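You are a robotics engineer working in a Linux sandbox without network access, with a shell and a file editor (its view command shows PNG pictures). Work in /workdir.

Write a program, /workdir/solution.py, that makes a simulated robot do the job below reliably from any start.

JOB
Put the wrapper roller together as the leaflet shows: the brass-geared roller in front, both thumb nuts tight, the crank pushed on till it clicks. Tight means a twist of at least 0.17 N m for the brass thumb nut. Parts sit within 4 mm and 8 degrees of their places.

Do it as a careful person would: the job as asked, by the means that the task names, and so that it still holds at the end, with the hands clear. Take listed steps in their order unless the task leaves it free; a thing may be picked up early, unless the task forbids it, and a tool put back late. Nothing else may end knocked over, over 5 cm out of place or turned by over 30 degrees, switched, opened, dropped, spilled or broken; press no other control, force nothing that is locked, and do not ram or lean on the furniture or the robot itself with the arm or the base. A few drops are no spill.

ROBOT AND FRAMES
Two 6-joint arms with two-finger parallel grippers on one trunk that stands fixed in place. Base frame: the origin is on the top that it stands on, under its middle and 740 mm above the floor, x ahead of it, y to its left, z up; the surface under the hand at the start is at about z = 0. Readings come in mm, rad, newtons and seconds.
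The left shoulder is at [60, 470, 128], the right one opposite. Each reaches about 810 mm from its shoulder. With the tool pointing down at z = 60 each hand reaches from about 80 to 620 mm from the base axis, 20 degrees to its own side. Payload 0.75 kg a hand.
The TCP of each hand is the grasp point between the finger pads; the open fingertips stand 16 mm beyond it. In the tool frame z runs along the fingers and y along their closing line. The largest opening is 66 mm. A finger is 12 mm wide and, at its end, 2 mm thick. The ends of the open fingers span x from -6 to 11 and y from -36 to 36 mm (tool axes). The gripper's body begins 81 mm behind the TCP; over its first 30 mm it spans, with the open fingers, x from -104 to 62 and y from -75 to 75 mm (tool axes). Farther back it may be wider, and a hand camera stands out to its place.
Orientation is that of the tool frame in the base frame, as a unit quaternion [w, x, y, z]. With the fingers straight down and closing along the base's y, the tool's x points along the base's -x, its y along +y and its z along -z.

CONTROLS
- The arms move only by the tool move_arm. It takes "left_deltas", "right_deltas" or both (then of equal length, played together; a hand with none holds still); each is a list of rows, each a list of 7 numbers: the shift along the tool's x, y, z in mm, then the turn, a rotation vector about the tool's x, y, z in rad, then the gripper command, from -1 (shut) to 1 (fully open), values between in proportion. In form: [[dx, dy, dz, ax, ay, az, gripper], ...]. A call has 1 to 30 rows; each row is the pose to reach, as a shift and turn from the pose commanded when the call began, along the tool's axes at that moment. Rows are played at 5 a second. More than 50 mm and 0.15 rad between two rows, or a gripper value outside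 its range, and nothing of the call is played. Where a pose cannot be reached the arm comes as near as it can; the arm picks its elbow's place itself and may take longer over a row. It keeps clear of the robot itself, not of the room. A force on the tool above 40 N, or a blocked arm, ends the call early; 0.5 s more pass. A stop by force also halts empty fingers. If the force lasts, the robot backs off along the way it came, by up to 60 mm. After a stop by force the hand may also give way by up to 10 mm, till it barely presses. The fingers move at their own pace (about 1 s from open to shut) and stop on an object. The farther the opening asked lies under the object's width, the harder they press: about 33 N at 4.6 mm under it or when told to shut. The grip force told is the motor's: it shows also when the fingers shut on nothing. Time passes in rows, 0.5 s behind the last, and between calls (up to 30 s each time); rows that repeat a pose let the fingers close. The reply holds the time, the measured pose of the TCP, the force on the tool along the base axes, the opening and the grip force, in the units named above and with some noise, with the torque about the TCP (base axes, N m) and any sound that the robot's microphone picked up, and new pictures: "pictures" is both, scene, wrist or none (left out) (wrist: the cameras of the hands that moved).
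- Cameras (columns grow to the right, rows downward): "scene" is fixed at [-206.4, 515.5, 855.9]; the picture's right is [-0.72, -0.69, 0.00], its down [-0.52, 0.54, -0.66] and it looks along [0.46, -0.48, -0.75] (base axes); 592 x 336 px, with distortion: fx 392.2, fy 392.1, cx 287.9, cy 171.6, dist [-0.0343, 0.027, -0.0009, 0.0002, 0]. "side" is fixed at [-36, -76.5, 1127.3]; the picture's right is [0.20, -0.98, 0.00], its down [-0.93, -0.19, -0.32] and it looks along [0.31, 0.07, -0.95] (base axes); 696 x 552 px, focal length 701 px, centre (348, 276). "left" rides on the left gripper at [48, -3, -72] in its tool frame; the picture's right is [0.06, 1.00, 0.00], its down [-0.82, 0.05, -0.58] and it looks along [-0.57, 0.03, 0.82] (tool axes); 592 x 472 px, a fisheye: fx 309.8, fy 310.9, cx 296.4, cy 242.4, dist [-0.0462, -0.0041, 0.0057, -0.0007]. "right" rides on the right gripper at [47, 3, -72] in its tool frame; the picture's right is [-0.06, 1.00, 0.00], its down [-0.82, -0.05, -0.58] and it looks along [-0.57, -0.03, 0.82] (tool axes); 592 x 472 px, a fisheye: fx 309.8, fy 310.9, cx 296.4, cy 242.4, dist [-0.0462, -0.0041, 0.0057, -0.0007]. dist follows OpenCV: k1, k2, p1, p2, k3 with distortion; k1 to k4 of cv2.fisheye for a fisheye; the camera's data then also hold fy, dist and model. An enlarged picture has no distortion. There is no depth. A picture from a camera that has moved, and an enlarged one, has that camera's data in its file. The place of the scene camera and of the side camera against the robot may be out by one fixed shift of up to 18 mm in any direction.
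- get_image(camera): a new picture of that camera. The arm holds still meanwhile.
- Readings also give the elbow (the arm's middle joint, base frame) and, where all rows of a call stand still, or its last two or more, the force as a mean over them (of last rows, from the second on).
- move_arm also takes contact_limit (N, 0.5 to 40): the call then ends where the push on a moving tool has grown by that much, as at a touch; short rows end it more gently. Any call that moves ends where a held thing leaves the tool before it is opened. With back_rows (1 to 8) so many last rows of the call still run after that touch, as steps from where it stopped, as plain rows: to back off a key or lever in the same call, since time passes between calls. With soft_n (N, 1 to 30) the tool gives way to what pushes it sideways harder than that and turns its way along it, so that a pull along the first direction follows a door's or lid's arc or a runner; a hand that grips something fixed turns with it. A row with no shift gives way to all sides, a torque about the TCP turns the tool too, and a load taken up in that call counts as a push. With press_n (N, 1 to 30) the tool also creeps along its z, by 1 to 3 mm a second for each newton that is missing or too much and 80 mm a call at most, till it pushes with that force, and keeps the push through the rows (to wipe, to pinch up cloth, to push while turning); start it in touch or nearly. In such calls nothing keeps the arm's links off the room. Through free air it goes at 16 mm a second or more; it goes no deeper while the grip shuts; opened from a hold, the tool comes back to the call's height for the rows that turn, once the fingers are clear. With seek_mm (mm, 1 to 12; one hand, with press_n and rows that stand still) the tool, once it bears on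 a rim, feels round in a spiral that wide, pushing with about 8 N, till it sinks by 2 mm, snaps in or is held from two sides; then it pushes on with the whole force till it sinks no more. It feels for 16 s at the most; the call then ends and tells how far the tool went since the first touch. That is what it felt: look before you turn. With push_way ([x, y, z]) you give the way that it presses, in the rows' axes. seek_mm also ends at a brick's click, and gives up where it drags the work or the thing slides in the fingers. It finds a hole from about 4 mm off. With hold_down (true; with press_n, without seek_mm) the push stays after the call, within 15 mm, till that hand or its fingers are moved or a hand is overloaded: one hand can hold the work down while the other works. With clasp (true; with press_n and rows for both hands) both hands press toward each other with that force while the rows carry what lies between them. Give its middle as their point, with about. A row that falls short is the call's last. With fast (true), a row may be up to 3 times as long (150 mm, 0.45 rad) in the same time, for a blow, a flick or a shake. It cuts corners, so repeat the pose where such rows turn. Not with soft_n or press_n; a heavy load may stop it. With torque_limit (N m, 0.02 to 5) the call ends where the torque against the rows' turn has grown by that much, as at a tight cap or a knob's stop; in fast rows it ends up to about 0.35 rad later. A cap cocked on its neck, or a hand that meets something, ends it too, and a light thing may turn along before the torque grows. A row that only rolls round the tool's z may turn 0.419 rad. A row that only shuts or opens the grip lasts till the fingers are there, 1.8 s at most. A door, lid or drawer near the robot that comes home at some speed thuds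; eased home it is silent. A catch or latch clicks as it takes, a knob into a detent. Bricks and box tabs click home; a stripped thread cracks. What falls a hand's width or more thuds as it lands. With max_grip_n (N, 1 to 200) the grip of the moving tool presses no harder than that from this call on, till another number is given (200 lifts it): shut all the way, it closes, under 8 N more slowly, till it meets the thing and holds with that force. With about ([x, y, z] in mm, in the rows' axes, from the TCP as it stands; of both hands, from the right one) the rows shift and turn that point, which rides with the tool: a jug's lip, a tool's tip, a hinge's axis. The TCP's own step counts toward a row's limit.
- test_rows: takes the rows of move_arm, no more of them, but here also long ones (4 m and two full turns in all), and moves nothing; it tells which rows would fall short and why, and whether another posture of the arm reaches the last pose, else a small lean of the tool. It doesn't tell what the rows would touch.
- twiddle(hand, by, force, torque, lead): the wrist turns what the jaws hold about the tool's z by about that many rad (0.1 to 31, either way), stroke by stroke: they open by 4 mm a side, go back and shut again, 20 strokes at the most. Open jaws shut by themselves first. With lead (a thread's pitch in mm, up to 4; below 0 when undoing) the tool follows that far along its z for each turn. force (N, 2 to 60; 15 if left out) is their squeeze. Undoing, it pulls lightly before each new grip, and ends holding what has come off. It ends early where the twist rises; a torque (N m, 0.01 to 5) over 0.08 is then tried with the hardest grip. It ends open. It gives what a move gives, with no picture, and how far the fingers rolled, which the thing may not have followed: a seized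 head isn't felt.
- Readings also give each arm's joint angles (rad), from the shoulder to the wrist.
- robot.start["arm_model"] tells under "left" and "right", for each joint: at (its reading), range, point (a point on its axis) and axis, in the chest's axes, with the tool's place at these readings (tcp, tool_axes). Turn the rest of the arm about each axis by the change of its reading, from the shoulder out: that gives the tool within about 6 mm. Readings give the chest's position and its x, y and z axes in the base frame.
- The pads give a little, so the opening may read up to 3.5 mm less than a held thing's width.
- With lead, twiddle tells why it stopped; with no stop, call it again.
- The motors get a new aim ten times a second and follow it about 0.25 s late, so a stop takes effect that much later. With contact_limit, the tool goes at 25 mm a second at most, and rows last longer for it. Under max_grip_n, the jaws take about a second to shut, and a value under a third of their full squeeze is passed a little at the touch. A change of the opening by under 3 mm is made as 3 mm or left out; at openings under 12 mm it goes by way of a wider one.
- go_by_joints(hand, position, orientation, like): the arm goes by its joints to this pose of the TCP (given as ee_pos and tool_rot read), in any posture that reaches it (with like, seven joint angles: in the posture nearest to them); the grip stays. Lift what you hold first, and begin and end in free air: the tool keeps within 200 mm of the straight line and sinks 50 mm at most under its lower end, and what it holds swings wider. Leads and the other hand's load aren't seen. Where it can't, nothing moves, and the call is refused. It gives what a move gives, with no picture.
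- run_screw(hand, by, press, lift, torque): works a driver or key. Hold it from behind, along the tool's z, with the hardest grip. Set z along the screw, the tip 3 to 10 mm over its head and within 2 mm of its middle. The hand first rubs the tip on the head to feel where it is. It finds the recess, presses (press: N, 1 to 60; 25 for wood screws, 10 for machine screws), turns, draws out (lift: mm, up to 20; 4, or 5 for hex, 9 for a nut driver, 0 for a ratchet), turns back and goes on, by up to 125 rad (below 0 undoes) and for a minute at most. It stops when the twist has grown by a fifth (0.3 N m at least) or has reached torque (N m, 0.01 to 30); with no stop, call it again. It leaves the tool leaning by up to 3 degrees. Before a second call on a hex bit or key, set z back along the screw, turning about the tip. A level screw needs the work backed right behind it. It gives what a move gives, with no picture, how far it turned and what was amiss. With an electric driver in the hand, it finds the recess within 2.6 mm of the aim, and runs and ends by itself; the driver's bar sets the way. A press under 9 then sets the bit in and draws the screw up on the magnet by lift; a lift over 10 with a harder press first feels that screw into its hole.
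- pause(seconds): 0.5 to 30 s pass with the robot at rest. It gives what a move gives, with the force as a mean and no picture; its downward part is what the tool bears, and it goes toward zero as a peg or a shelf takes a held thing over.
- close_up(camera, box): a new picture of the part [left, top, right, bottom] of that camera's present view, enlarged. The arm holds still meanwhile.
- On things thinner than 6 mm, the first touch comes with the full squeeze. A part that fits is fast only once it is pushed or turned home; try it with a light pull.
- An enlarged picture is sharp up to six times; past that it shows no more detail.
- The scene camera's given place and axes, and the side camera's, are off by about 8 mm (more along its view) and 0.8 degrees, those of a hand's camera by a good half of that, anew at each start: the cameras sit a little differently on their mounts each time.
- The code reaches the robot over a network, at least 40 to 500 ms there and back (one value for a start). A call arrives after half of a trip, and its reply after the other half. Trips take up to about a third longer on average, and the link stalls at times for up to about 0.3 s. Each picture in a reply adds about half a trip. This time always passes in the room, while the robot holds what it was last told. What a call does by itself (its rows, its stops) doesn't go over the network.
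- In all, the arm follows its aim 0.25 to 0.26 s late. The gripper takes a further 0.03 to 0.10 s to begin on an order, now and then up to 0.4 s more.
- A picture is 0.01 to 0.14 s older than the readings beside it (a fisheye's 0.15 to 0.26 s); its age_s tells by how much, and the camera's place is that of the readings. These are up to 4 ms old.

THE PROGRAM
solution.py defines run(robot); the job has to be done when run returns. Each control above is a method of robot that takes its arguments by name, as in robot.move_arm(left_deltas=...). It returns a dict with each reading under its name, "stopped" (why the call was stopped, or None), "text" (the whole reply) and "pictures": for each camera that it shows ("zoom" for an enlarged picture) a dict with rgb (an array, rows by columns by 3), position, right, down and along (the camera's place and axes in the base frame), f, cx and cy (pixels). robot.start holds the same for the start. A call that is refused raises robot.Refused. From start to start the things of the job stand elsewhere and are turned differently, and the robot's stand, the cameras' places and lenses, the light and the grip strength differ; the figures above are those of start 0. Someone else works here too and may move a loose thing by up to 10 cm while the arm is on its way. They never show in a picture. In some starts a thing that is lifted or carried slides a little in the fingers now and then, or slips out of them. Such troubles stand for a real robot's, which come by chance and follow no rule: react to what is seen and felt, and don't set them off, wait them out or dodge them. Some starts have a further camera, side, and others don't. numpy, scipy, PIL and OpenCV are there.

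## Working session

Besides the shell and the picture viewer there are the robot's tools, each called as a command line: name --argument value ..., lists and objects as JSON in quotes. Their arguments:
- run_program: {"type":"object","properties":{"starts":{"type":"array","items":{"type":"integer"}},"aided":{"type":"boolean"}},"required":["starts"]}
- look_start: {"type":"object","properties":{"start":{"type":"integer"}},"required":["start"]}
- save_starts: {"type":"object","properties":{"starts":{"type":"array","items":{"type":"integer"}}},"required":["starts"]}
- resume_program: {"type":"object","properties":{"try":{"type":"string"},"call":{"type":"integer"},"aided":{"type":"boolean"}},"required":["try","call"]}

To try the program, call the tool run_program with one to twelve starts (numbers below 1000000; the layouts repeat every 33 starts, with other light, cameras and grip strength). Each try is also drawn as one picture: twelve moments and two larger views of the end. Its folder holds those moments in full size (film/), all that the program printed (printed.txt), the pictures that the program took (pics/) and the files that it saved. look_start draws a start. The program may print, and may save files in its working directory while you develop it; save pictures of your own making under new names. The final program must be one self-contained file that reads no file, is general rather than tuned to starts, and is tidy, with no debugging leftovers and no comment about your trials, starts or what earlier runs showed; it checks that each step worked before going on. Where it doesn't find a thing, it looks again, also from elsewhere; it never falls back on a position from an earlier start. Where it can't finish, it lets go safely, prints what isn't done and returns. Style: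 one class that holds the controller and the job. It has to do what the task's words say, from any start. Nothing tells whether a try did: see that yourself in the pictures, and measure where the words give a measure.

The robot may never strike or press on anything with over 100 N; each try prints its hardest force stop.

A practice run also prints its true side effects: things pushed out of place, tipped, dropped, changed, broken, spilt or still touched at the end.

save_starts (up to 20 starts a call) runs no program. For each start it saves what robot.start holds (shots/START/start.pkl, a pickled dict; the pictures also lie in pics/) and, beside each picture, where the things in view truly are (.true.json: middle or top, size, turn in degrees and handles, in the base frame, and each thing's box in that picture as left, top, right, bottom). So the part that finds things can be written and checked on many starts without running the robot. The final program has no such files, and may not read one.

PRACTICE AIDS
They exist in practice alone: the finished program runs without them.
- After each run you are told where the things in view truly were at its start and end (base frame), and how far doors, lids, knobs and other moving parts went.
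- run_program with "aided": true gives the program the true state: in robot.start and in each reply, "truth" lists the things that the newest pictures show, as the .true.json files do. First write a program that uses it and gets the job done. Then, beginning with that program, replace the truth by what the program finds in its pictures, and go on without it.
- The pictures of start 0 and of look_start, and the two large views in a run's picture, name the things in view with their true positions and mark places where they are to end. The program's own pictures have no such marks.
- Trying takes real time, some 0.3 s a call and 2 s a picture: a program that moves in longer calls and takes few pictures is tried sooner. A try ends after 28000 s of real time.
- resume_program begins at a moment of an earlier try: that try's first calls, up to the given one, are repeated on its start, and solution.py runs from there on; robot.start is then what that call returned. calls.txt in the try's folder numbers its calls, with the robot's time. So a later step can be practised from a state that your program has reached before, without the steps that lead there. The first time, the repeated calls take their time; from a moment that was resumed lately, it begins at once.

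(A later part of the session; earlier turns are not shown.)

```bash
cd /workdir && ls -la . src tools && wc -l src/*.py tools/*.py && cat solution.py
```

```text
.:
total 44
drwxr-xr-x  9 agent agent 4096 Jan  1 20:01 .
drwxr-xr-x 22 root  root  4096 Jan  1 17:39 ..
drwxr-xr-x  2 agent agent 4096 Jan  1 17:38 pics
drwxr-xr-x 33 agent agent 4096 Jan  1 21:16 runs
drwxr-xr-x 44 agent agent 4096 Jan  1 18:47 shots
-rw-r--r--  1 agent agent  912 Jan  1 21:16 solution.py
drwxr-xr-x  2 agent agent 4096 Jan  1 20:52 src
drwxr-xr-x  3 agent agent 4096 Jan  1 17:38 start0
drwxr-xr-x  3 agent agent 4096 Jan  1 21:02 tools
drwxr-xr-x  2 agent agent 4096 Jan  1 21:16 v

src:
total 104
drwxr-xr-x 2 agent agent  4096 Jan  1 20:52 .
drwxr-xr-x 9 agent agent  4096 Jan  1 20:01 ..
-rw-r--r-- 1 agent agent  7885 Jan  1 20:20 a_geometry.py
-rw-r--r-- 1 agent agent 10121 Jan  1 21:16 b_parts.py
-rw-r--r-- 1 agent agent 10963 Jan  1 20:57 c_vision.py
-rw-r--r-- 1 agent agent  8018 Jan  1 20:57 c_wsearch.py
-rw-r--r-- 1 agent agent  4985 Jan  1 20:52 d_arm.py
-rw-r--r-- 1 agent agent 21941 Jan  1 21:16 e_control.py
-rw-r--r-- 1 agent agent  5971 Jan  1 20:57 f_plan.py
-rw-r--r-- 1 agent agent 15030 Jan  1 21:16 g_handle.py

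tools:
total 72
drwxr-xr-x 3 agent agent 4096 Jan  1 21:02 .
drwxr-xr-x 9 agent agent 4096 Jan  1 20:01 ..
drwxr-xr-x 2 agent agent 4096 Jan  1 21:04 __pycache__
-rw-r--r-- 1 agent agent 4316 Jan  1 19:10 dev.py
-rw-r--r-- 1 agent agent 4767 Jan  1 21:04 harness.py
-rwxr-xr-x 1 agent agent  203 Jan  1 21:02 lg
-rw-r--r-- 1 agent agent 1264 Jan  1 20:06 lib.py
-rw-r--r-- 1 agent agent  437 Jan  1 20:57 main_dev.py
-rw-r--r-- 1 agent agent  753 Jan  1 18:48 mont.py
-rw-r--r-- 1 agent agent 1133 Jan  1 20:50 offline.py
-rw-r--r-- 1 agent agent 2084 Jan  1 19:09 params.py
-rw-r--r-- 1 agent agent 3284 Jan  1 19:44 parts_param.py
-rw-r--r-- 1 agent agent 1860 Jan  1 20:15 plantest.py
-rw-r--r-- 1 agent agent 2993 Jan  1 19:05 shapefit.py
-rw-r--r-- 1 agent agent 1215 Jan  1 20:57 show.py
-rw-r--r-- 1 agent agent  319 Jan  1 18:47 truth.py
   189 src/a_geometry.py
   180 src/b_parts.py
   208 src/c_vision.py
   136 src/c_wsearch.py
   103 src/d_arm.py
   404 src/e_control.py
   101 src/f_plan.py
   272 src/g_handle.py
    80 tools/dev.py
    64 tools/harness.py
    21 tools/lib.py
    13 tools/main_dev.py
    13 tools/mont.py
    17 tools/offline.py
    35 tools/params.py
    53 tools/parts_param.py
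    34 tools/plantest.py
    46 tools/shapefit.py
    18 tools/show.py
     9 tools/truth.py
  1996 total
import sys; sys.path.insert(0,'/workdir/tools')
from harness import *
class D(Dev):
    def nut_test(s,arm):
        s.mark('nut on')
        for by in (6.3,6.3,12.6,31,31,31):
            r=s.note(s.robot.twiddle(hand=arm.hand,by=by,force=15,torque=0.25,lead=1.0))
            s.log('TW',inverse(s.frame.pose)@s.tool(arm),arm.gap,r['text'][:400].replace('\n',' | ') if 0 else [l for l in r['text'].split('\n') if not l.startswith(('left_','right_','chest'))],r['stopped'])
            s.look(*s.arms); s.log(s.true('nut'))
        raise Exception('end')
def run(robot):
    j=D(robot)
    try:
        if not j.resume():
            for arm in j.arms: j.synchronise(arm)
            for arm in j.arms: j.park(arm)
            j.get_bearings(); j.mark('bearings')
        for sort in (PAN,BAR,IDLER,DRIVE,BLOCK,NUT): j.mount(sort)
    except Exception: j.log(traceback.format_exc()[-900:])
    finally: j.save()
```

```bash
cd /workdir && cat src/a_geometry.py src/b_parts.py
```

```text
import functools
import itertools
from types import SimpleNamespace

import cv2
import numpy as np
from scipy.linalg import block_diag
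from scipy.spatial import ConvexHull
from scipy.spatial.transform import Rotation

# ---------------------------------------------------------------- poses (4 x 4, mm and rad)

X, Y, Z = np.eye(3)
DEG = np.pi / 180


def unit(v):
    v = np.asarray(v, float)
    return v / (np.linalg.norm(v, axis=-1, keepdims=True) + 1e-12)


def turn(vector):
    return cv2.Rodrigues(np.asarray(vector, float))[0]


def turn_of(matrix):
    return Rotation.from_matrix(matrix).as_rotvec()


def pose(place=(0, 0, 0), axes=np.eye(3)):
    m = np.eye(4)
    m[:3, :3], m[:3, 3] = axes, place
    return m


def inverse(m):
    return pose(-m[:3, :3].T @ m[:3, 3], m[:3, :3].T)


def apply(m, points):
    return np.asarray(points, float) @ m[:3, :3].T + m[:3, 3]


def moved(m, shift):
    return pose(m[:3, 3] + shift, m[:3, :3])


def step(twist):
    return pose(twist[:3], turn(twist[3:]))


def twist_of(m):
    return np.r_[m[:3, 3], turn_of(m[:3, :3])]


def adjoint(m):
    axes = m[:3, :3]
    return np.block([[axes, np.cross(m[:3, 3], axes.T).T], [np.zeros((3, 3)), axes]])


def spread(mm, degrees):
    """Covariance of a pose from its standard deviations along and about its own axes."""
    return np.diag(np.r_[np.ones(3) * mm, np.ones(3) * degrees * DEG] ** 2)


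# ---------------------------------------------------------------- shapes: unions of convex solids

def box(xs, ys, zs):
    return np.array(list(itertools.product(xs, ys, zs)), float)


def prism(profile, ys):
    """A convex (x, z) profile drawn out along y."""
    return np.array([(x, y, z) for x, z in profile for y in ys], float)


def ring(axis, at, radius, centre=(0, 0, 0), sides=32):
    angle = np.arange(sides) * 2 * np.pi / sides
    points = np.c_[np.full(sides, at), radius * np.cos(angle), radius * np.sin(angle)]
    return np.roll(points, axis, axis=1) + centre


def barrel(axis, profile, centre=(0, 0, 0), sides=32):
    """A convex solid of revolution from (place along the axis, radius) pairs."""
    return np.vstack([ring(axis, at, radius, centre, sides) for at, radius in profile])


def rounded(x, y, radius, z):
    """Corners of a level rectangle with rounded corners."""
    angle = np.concatenate([np.linspace(k, k + 1, 5) for k in range(4)]) * np.pi / 2
    centres = np.repeat([(1, 1), (-1, 1), (-1, -1), (1, -1)], 5, axis=0) * (x - radius, y - radius)
    return np.c_[centres + radius * np.c_[np.cos(angle), np.sin(angle)], np.full(20, z)]


def depth_in(form, points):
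    """How deep each point lies in the shape; below zero outside."""
    heights = points @ form.planes[:, :3].T + form.planes[:, 3]
    return -np.maximum.reduceat(heights, form.starts, axis=1).min(axis=1)


def shape(solids, marks=(), colour=None, pitch=1.5):
    """Planes for hiding and collision, and points along the visible edges for fitting.

    marks are (closed loop, face normal) pairs for the rims of holes."""
    planes, edges, corners = [], [], []
    for points in solids:
        hull, first = ConvexHull(points), sum(map(len, corners))
        normals = hull.equations[:, :3]
        planes.append(np.unique(hull.equations.round(5), axis=0))
        corners.append(points)
        for face, k in np.ndindex(hull.neighbors.shape):
            other = hull.neighbors[face, k]
            if other > face and normals[face] @ normals[other] < 0.9999:
                edges.append((*(np.delete(hull.simplices[face], k) + first), normals[face], normals[other]))
    solid_corners = np.vstack(corners)
    for loop, normal in marks:
        first = sum(map(len, corners))
        corners.append(loop)
        edges += [(first + k, first + (k + 1) % len(loop), normal, normal) for k in range(len(loop))]
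    form = SimpleNamespace(planes=np.vstack(planes), starts=np.cumsum([0] + [len(p) for p in planes[:-1]]),
                           corners=solid_corners, low=solid_corners.min(axis=0), high=solid_corners.max(axis=0),
                           solids=solids, colour=colour, vertices=np.vstack(corners))
    tail, head, one, two = (np.array(column) for column in zip(*edges))
    span = form.vertices[head] - form.vertices[tail]
    length = np.linalg.norm(span, axis=1)
    count = np.maximum(1, np.round(length / pitch)).astype(int)
    edge = np.repeat(np.arange(len(count)), count)
    share = np.concatenate([(np.arange(n) + 0.5) / n for n in count])
    points = form.vertices[tail[edge]] + span[edge] * share[:, None]
    one, two = one[edge].astype(float), two[edge].astype(float)
    cosine = np.sum(one * two, axis=1, keepdims=True)
    into_one, into_two = unit(one * cosine - two), unit(two * cosine - one)
    hidden_one = depth_in(form, points + 0.3 * into_one + 0.05 * one) > 0
    hidden_two = depth_in(form, points + 0.3 * into_two + 0.05 * two) > 0
    bare = np.where(hidden_one[:, None], two, one)
    beyond = points - 0.3 * np.where(hidden_one[:, None], into_two, into_one)
    joint = hidden_one | hidden_two
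    crease = depth_in(form, beyond + 0.1 * bare) > 0
    keep = ~joint | (crease & ~(hidden_one & hidden_two))
    form.smooth = ((cosine[:, 0] > 0.93) & (cosine[:, 0] < 0.99999))[keep]
    form.one = np.where(joint[:, None], bare, one)[keep]
    form.two = np.where(joint[:, None], bare, two)[keep]
    form.points, form.along, form.length = points[keep], unit(span)[edge][keep], (length / count)[edge][keep]
    form.rank = np.arange(keep.sum()) * 0.618034 % 1
    form.probes = np.vstack([solid_corners, form.points[form.rank * 4 < form.length]])
    form.centre, form.radius = (form.low + form.high) / 2, np.linalg.norm(form.high - form.low) / 2
    form.link = (tail[edge][keep], head[edge][keep], share[keep])  # DEV
    return form


def first_hit(form, origin, rays):
    """Distance along each unit ray to where it enters the shape; infinite for a miss."""
    with np.errstate(divide='ignore', invalid='ignore'):
        a, b = (form.low - origin) / rays, (form.high - origin) / rays
        near = np.minimum(a, b).max(axis=1) < np.maximum(a, b).min(axis=1)
        slope = (rays[near] @ form.planes[:, :3].T).astype(np.float32)
        reach = (-(form.planes[:, :3] @ origin + form.planes[:, 3] + 0.04)).astype(np.float32) / slope
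    enter = np.maximum.reduceat(np.where(slope < 0, reach, -np.inf), form.starts, axis=1)
    leave = np.minimum.reduceat(np.where(slope >= 0, reach, np.inf), form.starts, axis=1)
    distance = np.full(len(rays), np.inf)
    distance[near] = np.where((enter < leave) & (enter > 0), enter, np.inf).min(axis=1, initial=np.inf)
    return distance



def clearance(bodies, others, enough=20.0):
    """The least gap between two lists of (shape, pose) pairs, counted up to enough; below zero where they overlap."""
    least = enough
    if not others:
        return least
    places = np.array([there for _, there in others])
    lows, highs = np.array([other.low for other, _ in others]), np.array([other.high for other, _ in others])
    for form, place in bodies:
        centres = np.einsum('ni,nij->nj', apply(place, form.centre) - places[:, :3, 3], places[:, :3, :3])
        gaps = np.linalg.norm(centres - np.clip(centres, lows, highs), axis=1) - form.radius
        for k in np.flatnonzero(gaps < least):
            other, seen = others[k][0], inverse(places[k]) @ place
            for source, solid, shift in ((form, other, seen), (other, form, inverse(seen))):
                points = apply(shift, source.probes)
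                points = points[np.all((points > solid.low - least) & (points < solid.high + least), axis=1)]
                if len(points):
                    least = min(least, -depth_in(solid, points).max())
            if least < 0:
                return least
    return least


def lowest(form, place):
    return apply(place, form.corners)[:, 2].min()


# ---------------------------------------------------------------- the frame, the board and the hand (mm)

BOARD_TOP, FRAME_FLOOR, CHEEK_TOP, STUD_TOP = 8.0, 20.0, 123.0, 146.0
STUD_Y, ROLLER_X, ROLLER_Z, BAR_X = 90.0, 15.6, 98.0, 38.1
FINGER_TIP, PAD_X, WIDEST = 16.0, 3.5, 66.0
BOTH = (1, -1)


def frame_solids():
    solids = [box((-65, 65), (-110, 138), (10, FRAME_FLOOR)), box((-49, 49), (129, 134.3), (FRAME_FLOOR, 35.7))]
    for s in BOTH:
        ys = (s * 78.1, s * 102.1)
        solids.append(prism([(-60, FRAME_FLOOR), (60, FRAME_FLOOR), (52.1, 90), (-52.1, 90)], ys))
        for a, b in ((-52.1, -42.7), (-33.5, -21.1), (-10.2, 10.2), (21.1, 33.5), (42.7, 52.1)):
            solids.append(prism([(a, 90), (b, 90), (b, CHEEK_TOP - 3.3), (b - 1.8, CHEEK_TOP), (a + 1.8, CHEEK_TOP),
                                 (a, CHEEK_TOP - 3.3)], ys))
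        solids += [box((t * 10.2, t * 21.1), ys, (90, 93)) for t in BOTH]
        solids.append(box((s * 52, s * 56.5), (-50, 50), (FRAME_FLOOR, 24.5)))
        solids.append(box((s * 43.2, s * 47.8), (102.1, 130), (FRAME_FLOOR, 32.3)))
    return solids


def holder_solids():
    """The pairs of low posts on the board that keep bars and rollers."""
    rows = [(x, -290, 70, 5, 22) for x in (55, 100)] + [(x, 285, 50, 16, 18) for x in (5, 75)]
    return [box((x + s * near, x + s * (near + 6)), (y + t * apart - 6, y + t * apart + 6), (BOARD_TOP, top))
            for x, y, apart, near, top in rows for s in BOTH for t in BOTH]


def finger_solids(side):
    """The tapering end of a finger, then the rest of it."""
    neck = box((-19.5, 19), (5.05, 24.8), (-36,))
    solids = [np.vstack([box((-1.4, 8.6), (0.05, 1.8), (FINGER_TIP,)), neck]),
              barrel(1, [(5, 13), (27.5, 13)], (16, 0, -47), 12),
              np.vstack([neck, box((-28, 20), (6.5, 28.5), (-60,)), box((-20, 20), (7.5, 28.5), (-80,))])]
    return [solid * (1, side, 1) for solid in solids]


def finger_place(side, gap):
    return pose((0, side * gap / 2, 0))


FRAME = shape(frame_solids(), colour='red')
STUDS = shape([barrel(2, [(CHEEK_TOP, 3), (STUD_TOP, 3)], (0, s * STUD_Y, 0), 20) for s in BOTH])
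BOARD = shape([box((-185, 125), (-420, 420), (0, BOARD_TOP))], colour='green', pitch=3)
HOLDERS = shape(holder_solids(), pitch=4)
LEAFLET = shape([prism([(123, 0), (330, 0), (240, 270), (205, 270)], (-230, 290))], pitch=15)
FINGER_ENDS = {side: shape(finger_solids(side)[:1], colour='dark', pitch=0.7) for side in BOTH}
FINGER_ROOTS = {side: shape(finger_solids(side)[1:], pitch=4) for side in BOTH}
RAIL = shape([box((-20, 20), (-75, 75), (-108, -79))], pitch=8)
PALM = shape([*RAIL.solids, box((40, 64), (-25, 25), (-95, -70)),
              box((0, 62), (-25, 25), (-115, -85)), prism([(0, -146), (-106, -146), (-106, -82), (-85, -84), (-55, -90), (0, -90)], (-24, 24)),
              box((-35, 35), (-35, 35), (-225, -100))], pitch=8)


def hand_bodies(tool, gap):
    fingers = [(forms[side], tool @ finger_place(side, gap)) for forms in (FINGER_ENDS, FINGER_ROOTS) for side in BOTH]
    return fingers + [(PALM, tool)]


# ---------------------------------------------------------------- the parts, each in the axes it has when assembled

HALF_TURNS = [pose(axes=turn(axis * np.pi)) for axis in (0 * Z, Z, X, Y)]


def grasps(point, closing, toward, depth, width, leans, cost=0.0):
    """Tool poses on a part: the fingertips go depth beyond point, leaning by so many degrees about the closing line."""
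    found = []
    for lean, side in itertools.product(leans, BOTH):
        z, y = turn(unit(closing) * lean * DEG) @ unit(toward), side * unit(closing)
        x = np.cross(y, z)
        tip = point + unit(toward) * (depth - 5 * abs(np.sin(lean * DEG)))
        found.append(SimpleNamespace(tool=pose(tip - FINGER_TIP * z - PAD_X * x, np.c_[x, y, z]), width=width,
                                     cost=cost + abs(lean) / 40))
    return found


def fan(most, stride=15):
    return np.arange(-most, most + 1, stride)


def turns_about(axis, degrees):
    return [pose(axes=turn(axis * angle * DEG)) for angle in degrees]


def kind(name, form, holds, seats, alike, tumbles, route, slack, drop=0, turns=None, spin=None, tints=None):
    """A sort of part.

    alike are the turns that leave it as it was, spin is the axis of a round one, tumbles are the turns by which it may
    come to rest, and tints are the colours of its solids. It comes to a seat by way of the offsets in route, within
    slack mm of them, and may be let go up to drop mm short of it, turned by one of turns."""
    holds = [SimpleNamespace(tool=flip @ hold.tool, width=hold.width, cost=hold.cost) for hold in holds for flip in alike]
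    rests = [pose(axes=turn(np.asarray(tumble) * DEG)) for tumble in tumbles]
    rests = [moved(rest, -Z * lowest(form, rest)) for rest in rests]
    return SimpleNamespace(name=name, form=form, bulk=shape([form.corners], pitch=3), holds=holds, alike=alike, rests=rests,
                           seats=[pose(seat) for seat in seats], route=np.array(route, float), drop=drop, spin=spin,
                           turns=turns or alike, slack=slack, tints=tints or [form.colour] * len(form.solids))


def pan_kind():
    form = shape([np.vstack([rounded(49.5, 75.5, 7, 19.3), rounded(48.5, 74.5, 7, 0)])])
    holds = [hold for y in (0, 15, -15, 30, -30) for hold in grasps((49, y, 20), X, -Z, 14, 2, fan(30, 10), abs(y) / 30)]
    return kind('pan', form, holds, [(0, 0, FRAME_FLOOR + 0.7)], HALF_TURNS[:2], [0 * X], [112 * Z, 12 * Z], 1.3, drop=6,
                tints=['pale'])


def bar_kind():
    form = shape([box((-4, 4), (-102, 102), (-15, 15))], colour='pale')
    holds = [hold for y in (0, 20, -20, 40, -40) for hold in grasps((0, y, 15), X, -Z, 19, 8, fan(45), abs(y) / 60)]
    holds += [hold for y in (0, 25, -25, 55, -55, 90, -90) for hold in grasps((4, y, 0), Z, -X, 6.5, 30, fan(30), 1 + abs(y) / 40)]
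    return kind('bar', form, holds, [(BAR_X, -1.2, 105), (-BAR_X, -1.2, 105)], HALF_TURNS, [0 * X, 90 * Y], [40 * Z], 1.0)


def roller_kind(name, end, x, gear_colour):
    form = shape([barrel(1, [(-75.5, 14), (-74.5, 15), (74.5, 15), (75.5, 14)]), barrel(1, [(end, 5), (-75.5, 5)], sides=24),
                  barrel(1, [(75.5, 5), (106, 5)], sides=24), barrel(1, [(106, 16), (115, 16)])])
    holds = [hold for y in (5, 20, -10) for hold in grasps((0, y, 0), X, -Z, 5.5, 30, fan(40, 10), abs(y - 5) / 30)]
    return kind(name, form, holds, [(x, 0, ROLLER_Z)], HALF_TURNS[:1], [0 * X], [40 * Z], 1.2, drop=27,
                turns=turns_about(Y, fan(30)), spin=Y, tints=['pale', None, None, gear_colour])


def block_kind():
    legs = [prism([(s * 10.9, 19.2), (s * 20.5, 19.2), (s * 20.5, 1.5), (s * 18.5, 0), (s * 12.9, 0), (s * 10.9, 1.5)],
                  (-10, 10)) for s in BOTH]
    form = shape([box((-46, 46), (-10, 10), (19.2, 29))] + legs, [(ring(2, 29, 3.7, sides=16), Z)], 'blue')
    holds = [hold for x in (0, 15, -15) for hold in grasps((x, 0, 29), Y, -Z, 9, 20, fan(30), abs(x) / 60)]
    holds += [hold for x in (34, -34) for hold in grasps((x, 10, 24.1), Z, -Y, 13, 10, fan(45), 1)]
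    return kind('block', form, holds, [(0, s * STUD_Y, CHEEK_TOP - 18.6) for s in BOTH], HALF_TURNS[:2],
                [0 * X, 90 * X, 180 * X], [31 * Z], 0.7, drop=12)


def nut_kind():
    form = shape([barrel(2, [(5, 11.6), (18, 11.6)]), barrel(2, [(0, 7.6), (5, 7.6)])],
                 [(ring(2, 18, 3.1, sides=16), Z)], pitch=1)
    holds = [SimpleNamespace(tool=pose(11 * Z, turn(X * np.pi) @ turn(Y * lean * DEG)) @ pose(-9 * Z), width=23, cost=abs(lean) / 5)
             for lean in (0, 3, -3, 6, -6)]
    return kind('nut', form, holds, [(0, s * STUD_Y, CHEEK_TOP + 10.2) for s in BOTH],
                turns_about(Z, range(0, 360, 30)), [0 * X, 90 * X, 180 * X], [20 * Z], 0.6, drop=15, spin=Z,
                tints=['yellow', 'yellow'])


def guard_kind():
    form = shape([box((-42, 42), (10, 12), (0, 100)), box((-40, 40), (-12, 10), (98, 100))]
                 + [box((s * 40, s * 42), (-12, 10), (0, 100)) for s in BOTH], colour='pale')
    holds = [hold for x in (38, -38) for hold in grasps((x, 0, 100), Y, -Z, 10, 24, fan(45))]
    holds += [hold for s in BOTH for hold in grasps((s * 41, -12, 50), X, Y, 16, 2, fan(60), 2)]
    return kind('guard', form, holds, [(0, 115.5, FRAME_FLOOR)], HALF_TURNS[:1], [0 * X, -90 * X, 90 * X],
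                [(0, 18, 40), (0, 0.3, 23)], 0.9, drop=12, turns=turns_about(X, [-3.5]))


def hopper_kind():
    solids = []
    for s in BOTH:
        solids += [box((-47, 47), (s * 73.3, s * 76.5), (8.6, 44)), box((s * 44, s * 47), (-73, 73), (0, 10)),
                   prism([(s * 14.3, 8.6), (s * 17.8, 8.6), (s * 47, 42.4), (s * 43.2, 42.4)], (-73.3, 73.3))]
    slope = unit((29, 0, 33.8))
    holds = [hold for y in (0, 20, -20)
             for hold in grasps((45.1, y, 42.4), np.cross(slope, Y), -slope, 20, 3, fan(45), abs(y) / 40)]
    return kind('hopper', shape(solids, colour='yellow'), holds, [(0, 0, 111.4)], HALF_TURNS[:2], [0 * X, 180 * Y],
                [48 * Z, 18 * Z], 1.2)


def crank_kind():
    form = shape([barrel(1, [(-27, 11), (0, 11)]), box((-6.5, 6.5), (-26.7, -22.5), (-61.5, -8)),
                  barrel(1, [(-85, 9), (-84, 10), (-27.7, 10), (-26.7, 9)], (0, 0, -57))])
    holds = [hold for s in BOTH for hold in grasps((0, -13, 0), Z, s * X, 7, 22, fan(45))]
    return kind('crank', form, holds, [(-ROLLER_X, -104, ROLLER_Z)], HALF_TURNS[:1], [-90 * Y, 90 * Y], [-26 * Y], 0.7,
                turns=turns_about(Y, fan(90)), tints=['pale', None, 'dark'])


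PAN, BAR, BLOCK, NUT, GUARD, HOPPER, CRANK = (make() for make in (pan_kind, bar_kind, block_kind, nut_kind, guard_kind,
                                                                  hopper_kind, crank_kind))
IDLER, DRIVE = roller_kind('idler', -101.5, ROLLER_X, 'dark'), roller_kind('drive roller', -123.5, -ROLLER_X, 'yellow')
STAND = kind('frame', FRAME, [], [], HALF_TURNS[:1], [0 * X], [], 0)
LEAFLET_ORDER = (PAN, BAR, IDLER, DRIVE, BLOCK, NUT, GUARD, HOPPER, CRANK)
SEARCH_ORDER = (HOPPER, BLOCK, DRIVE, IDLER, NUT, CRANK, PAN, GUARD, BAR)
```

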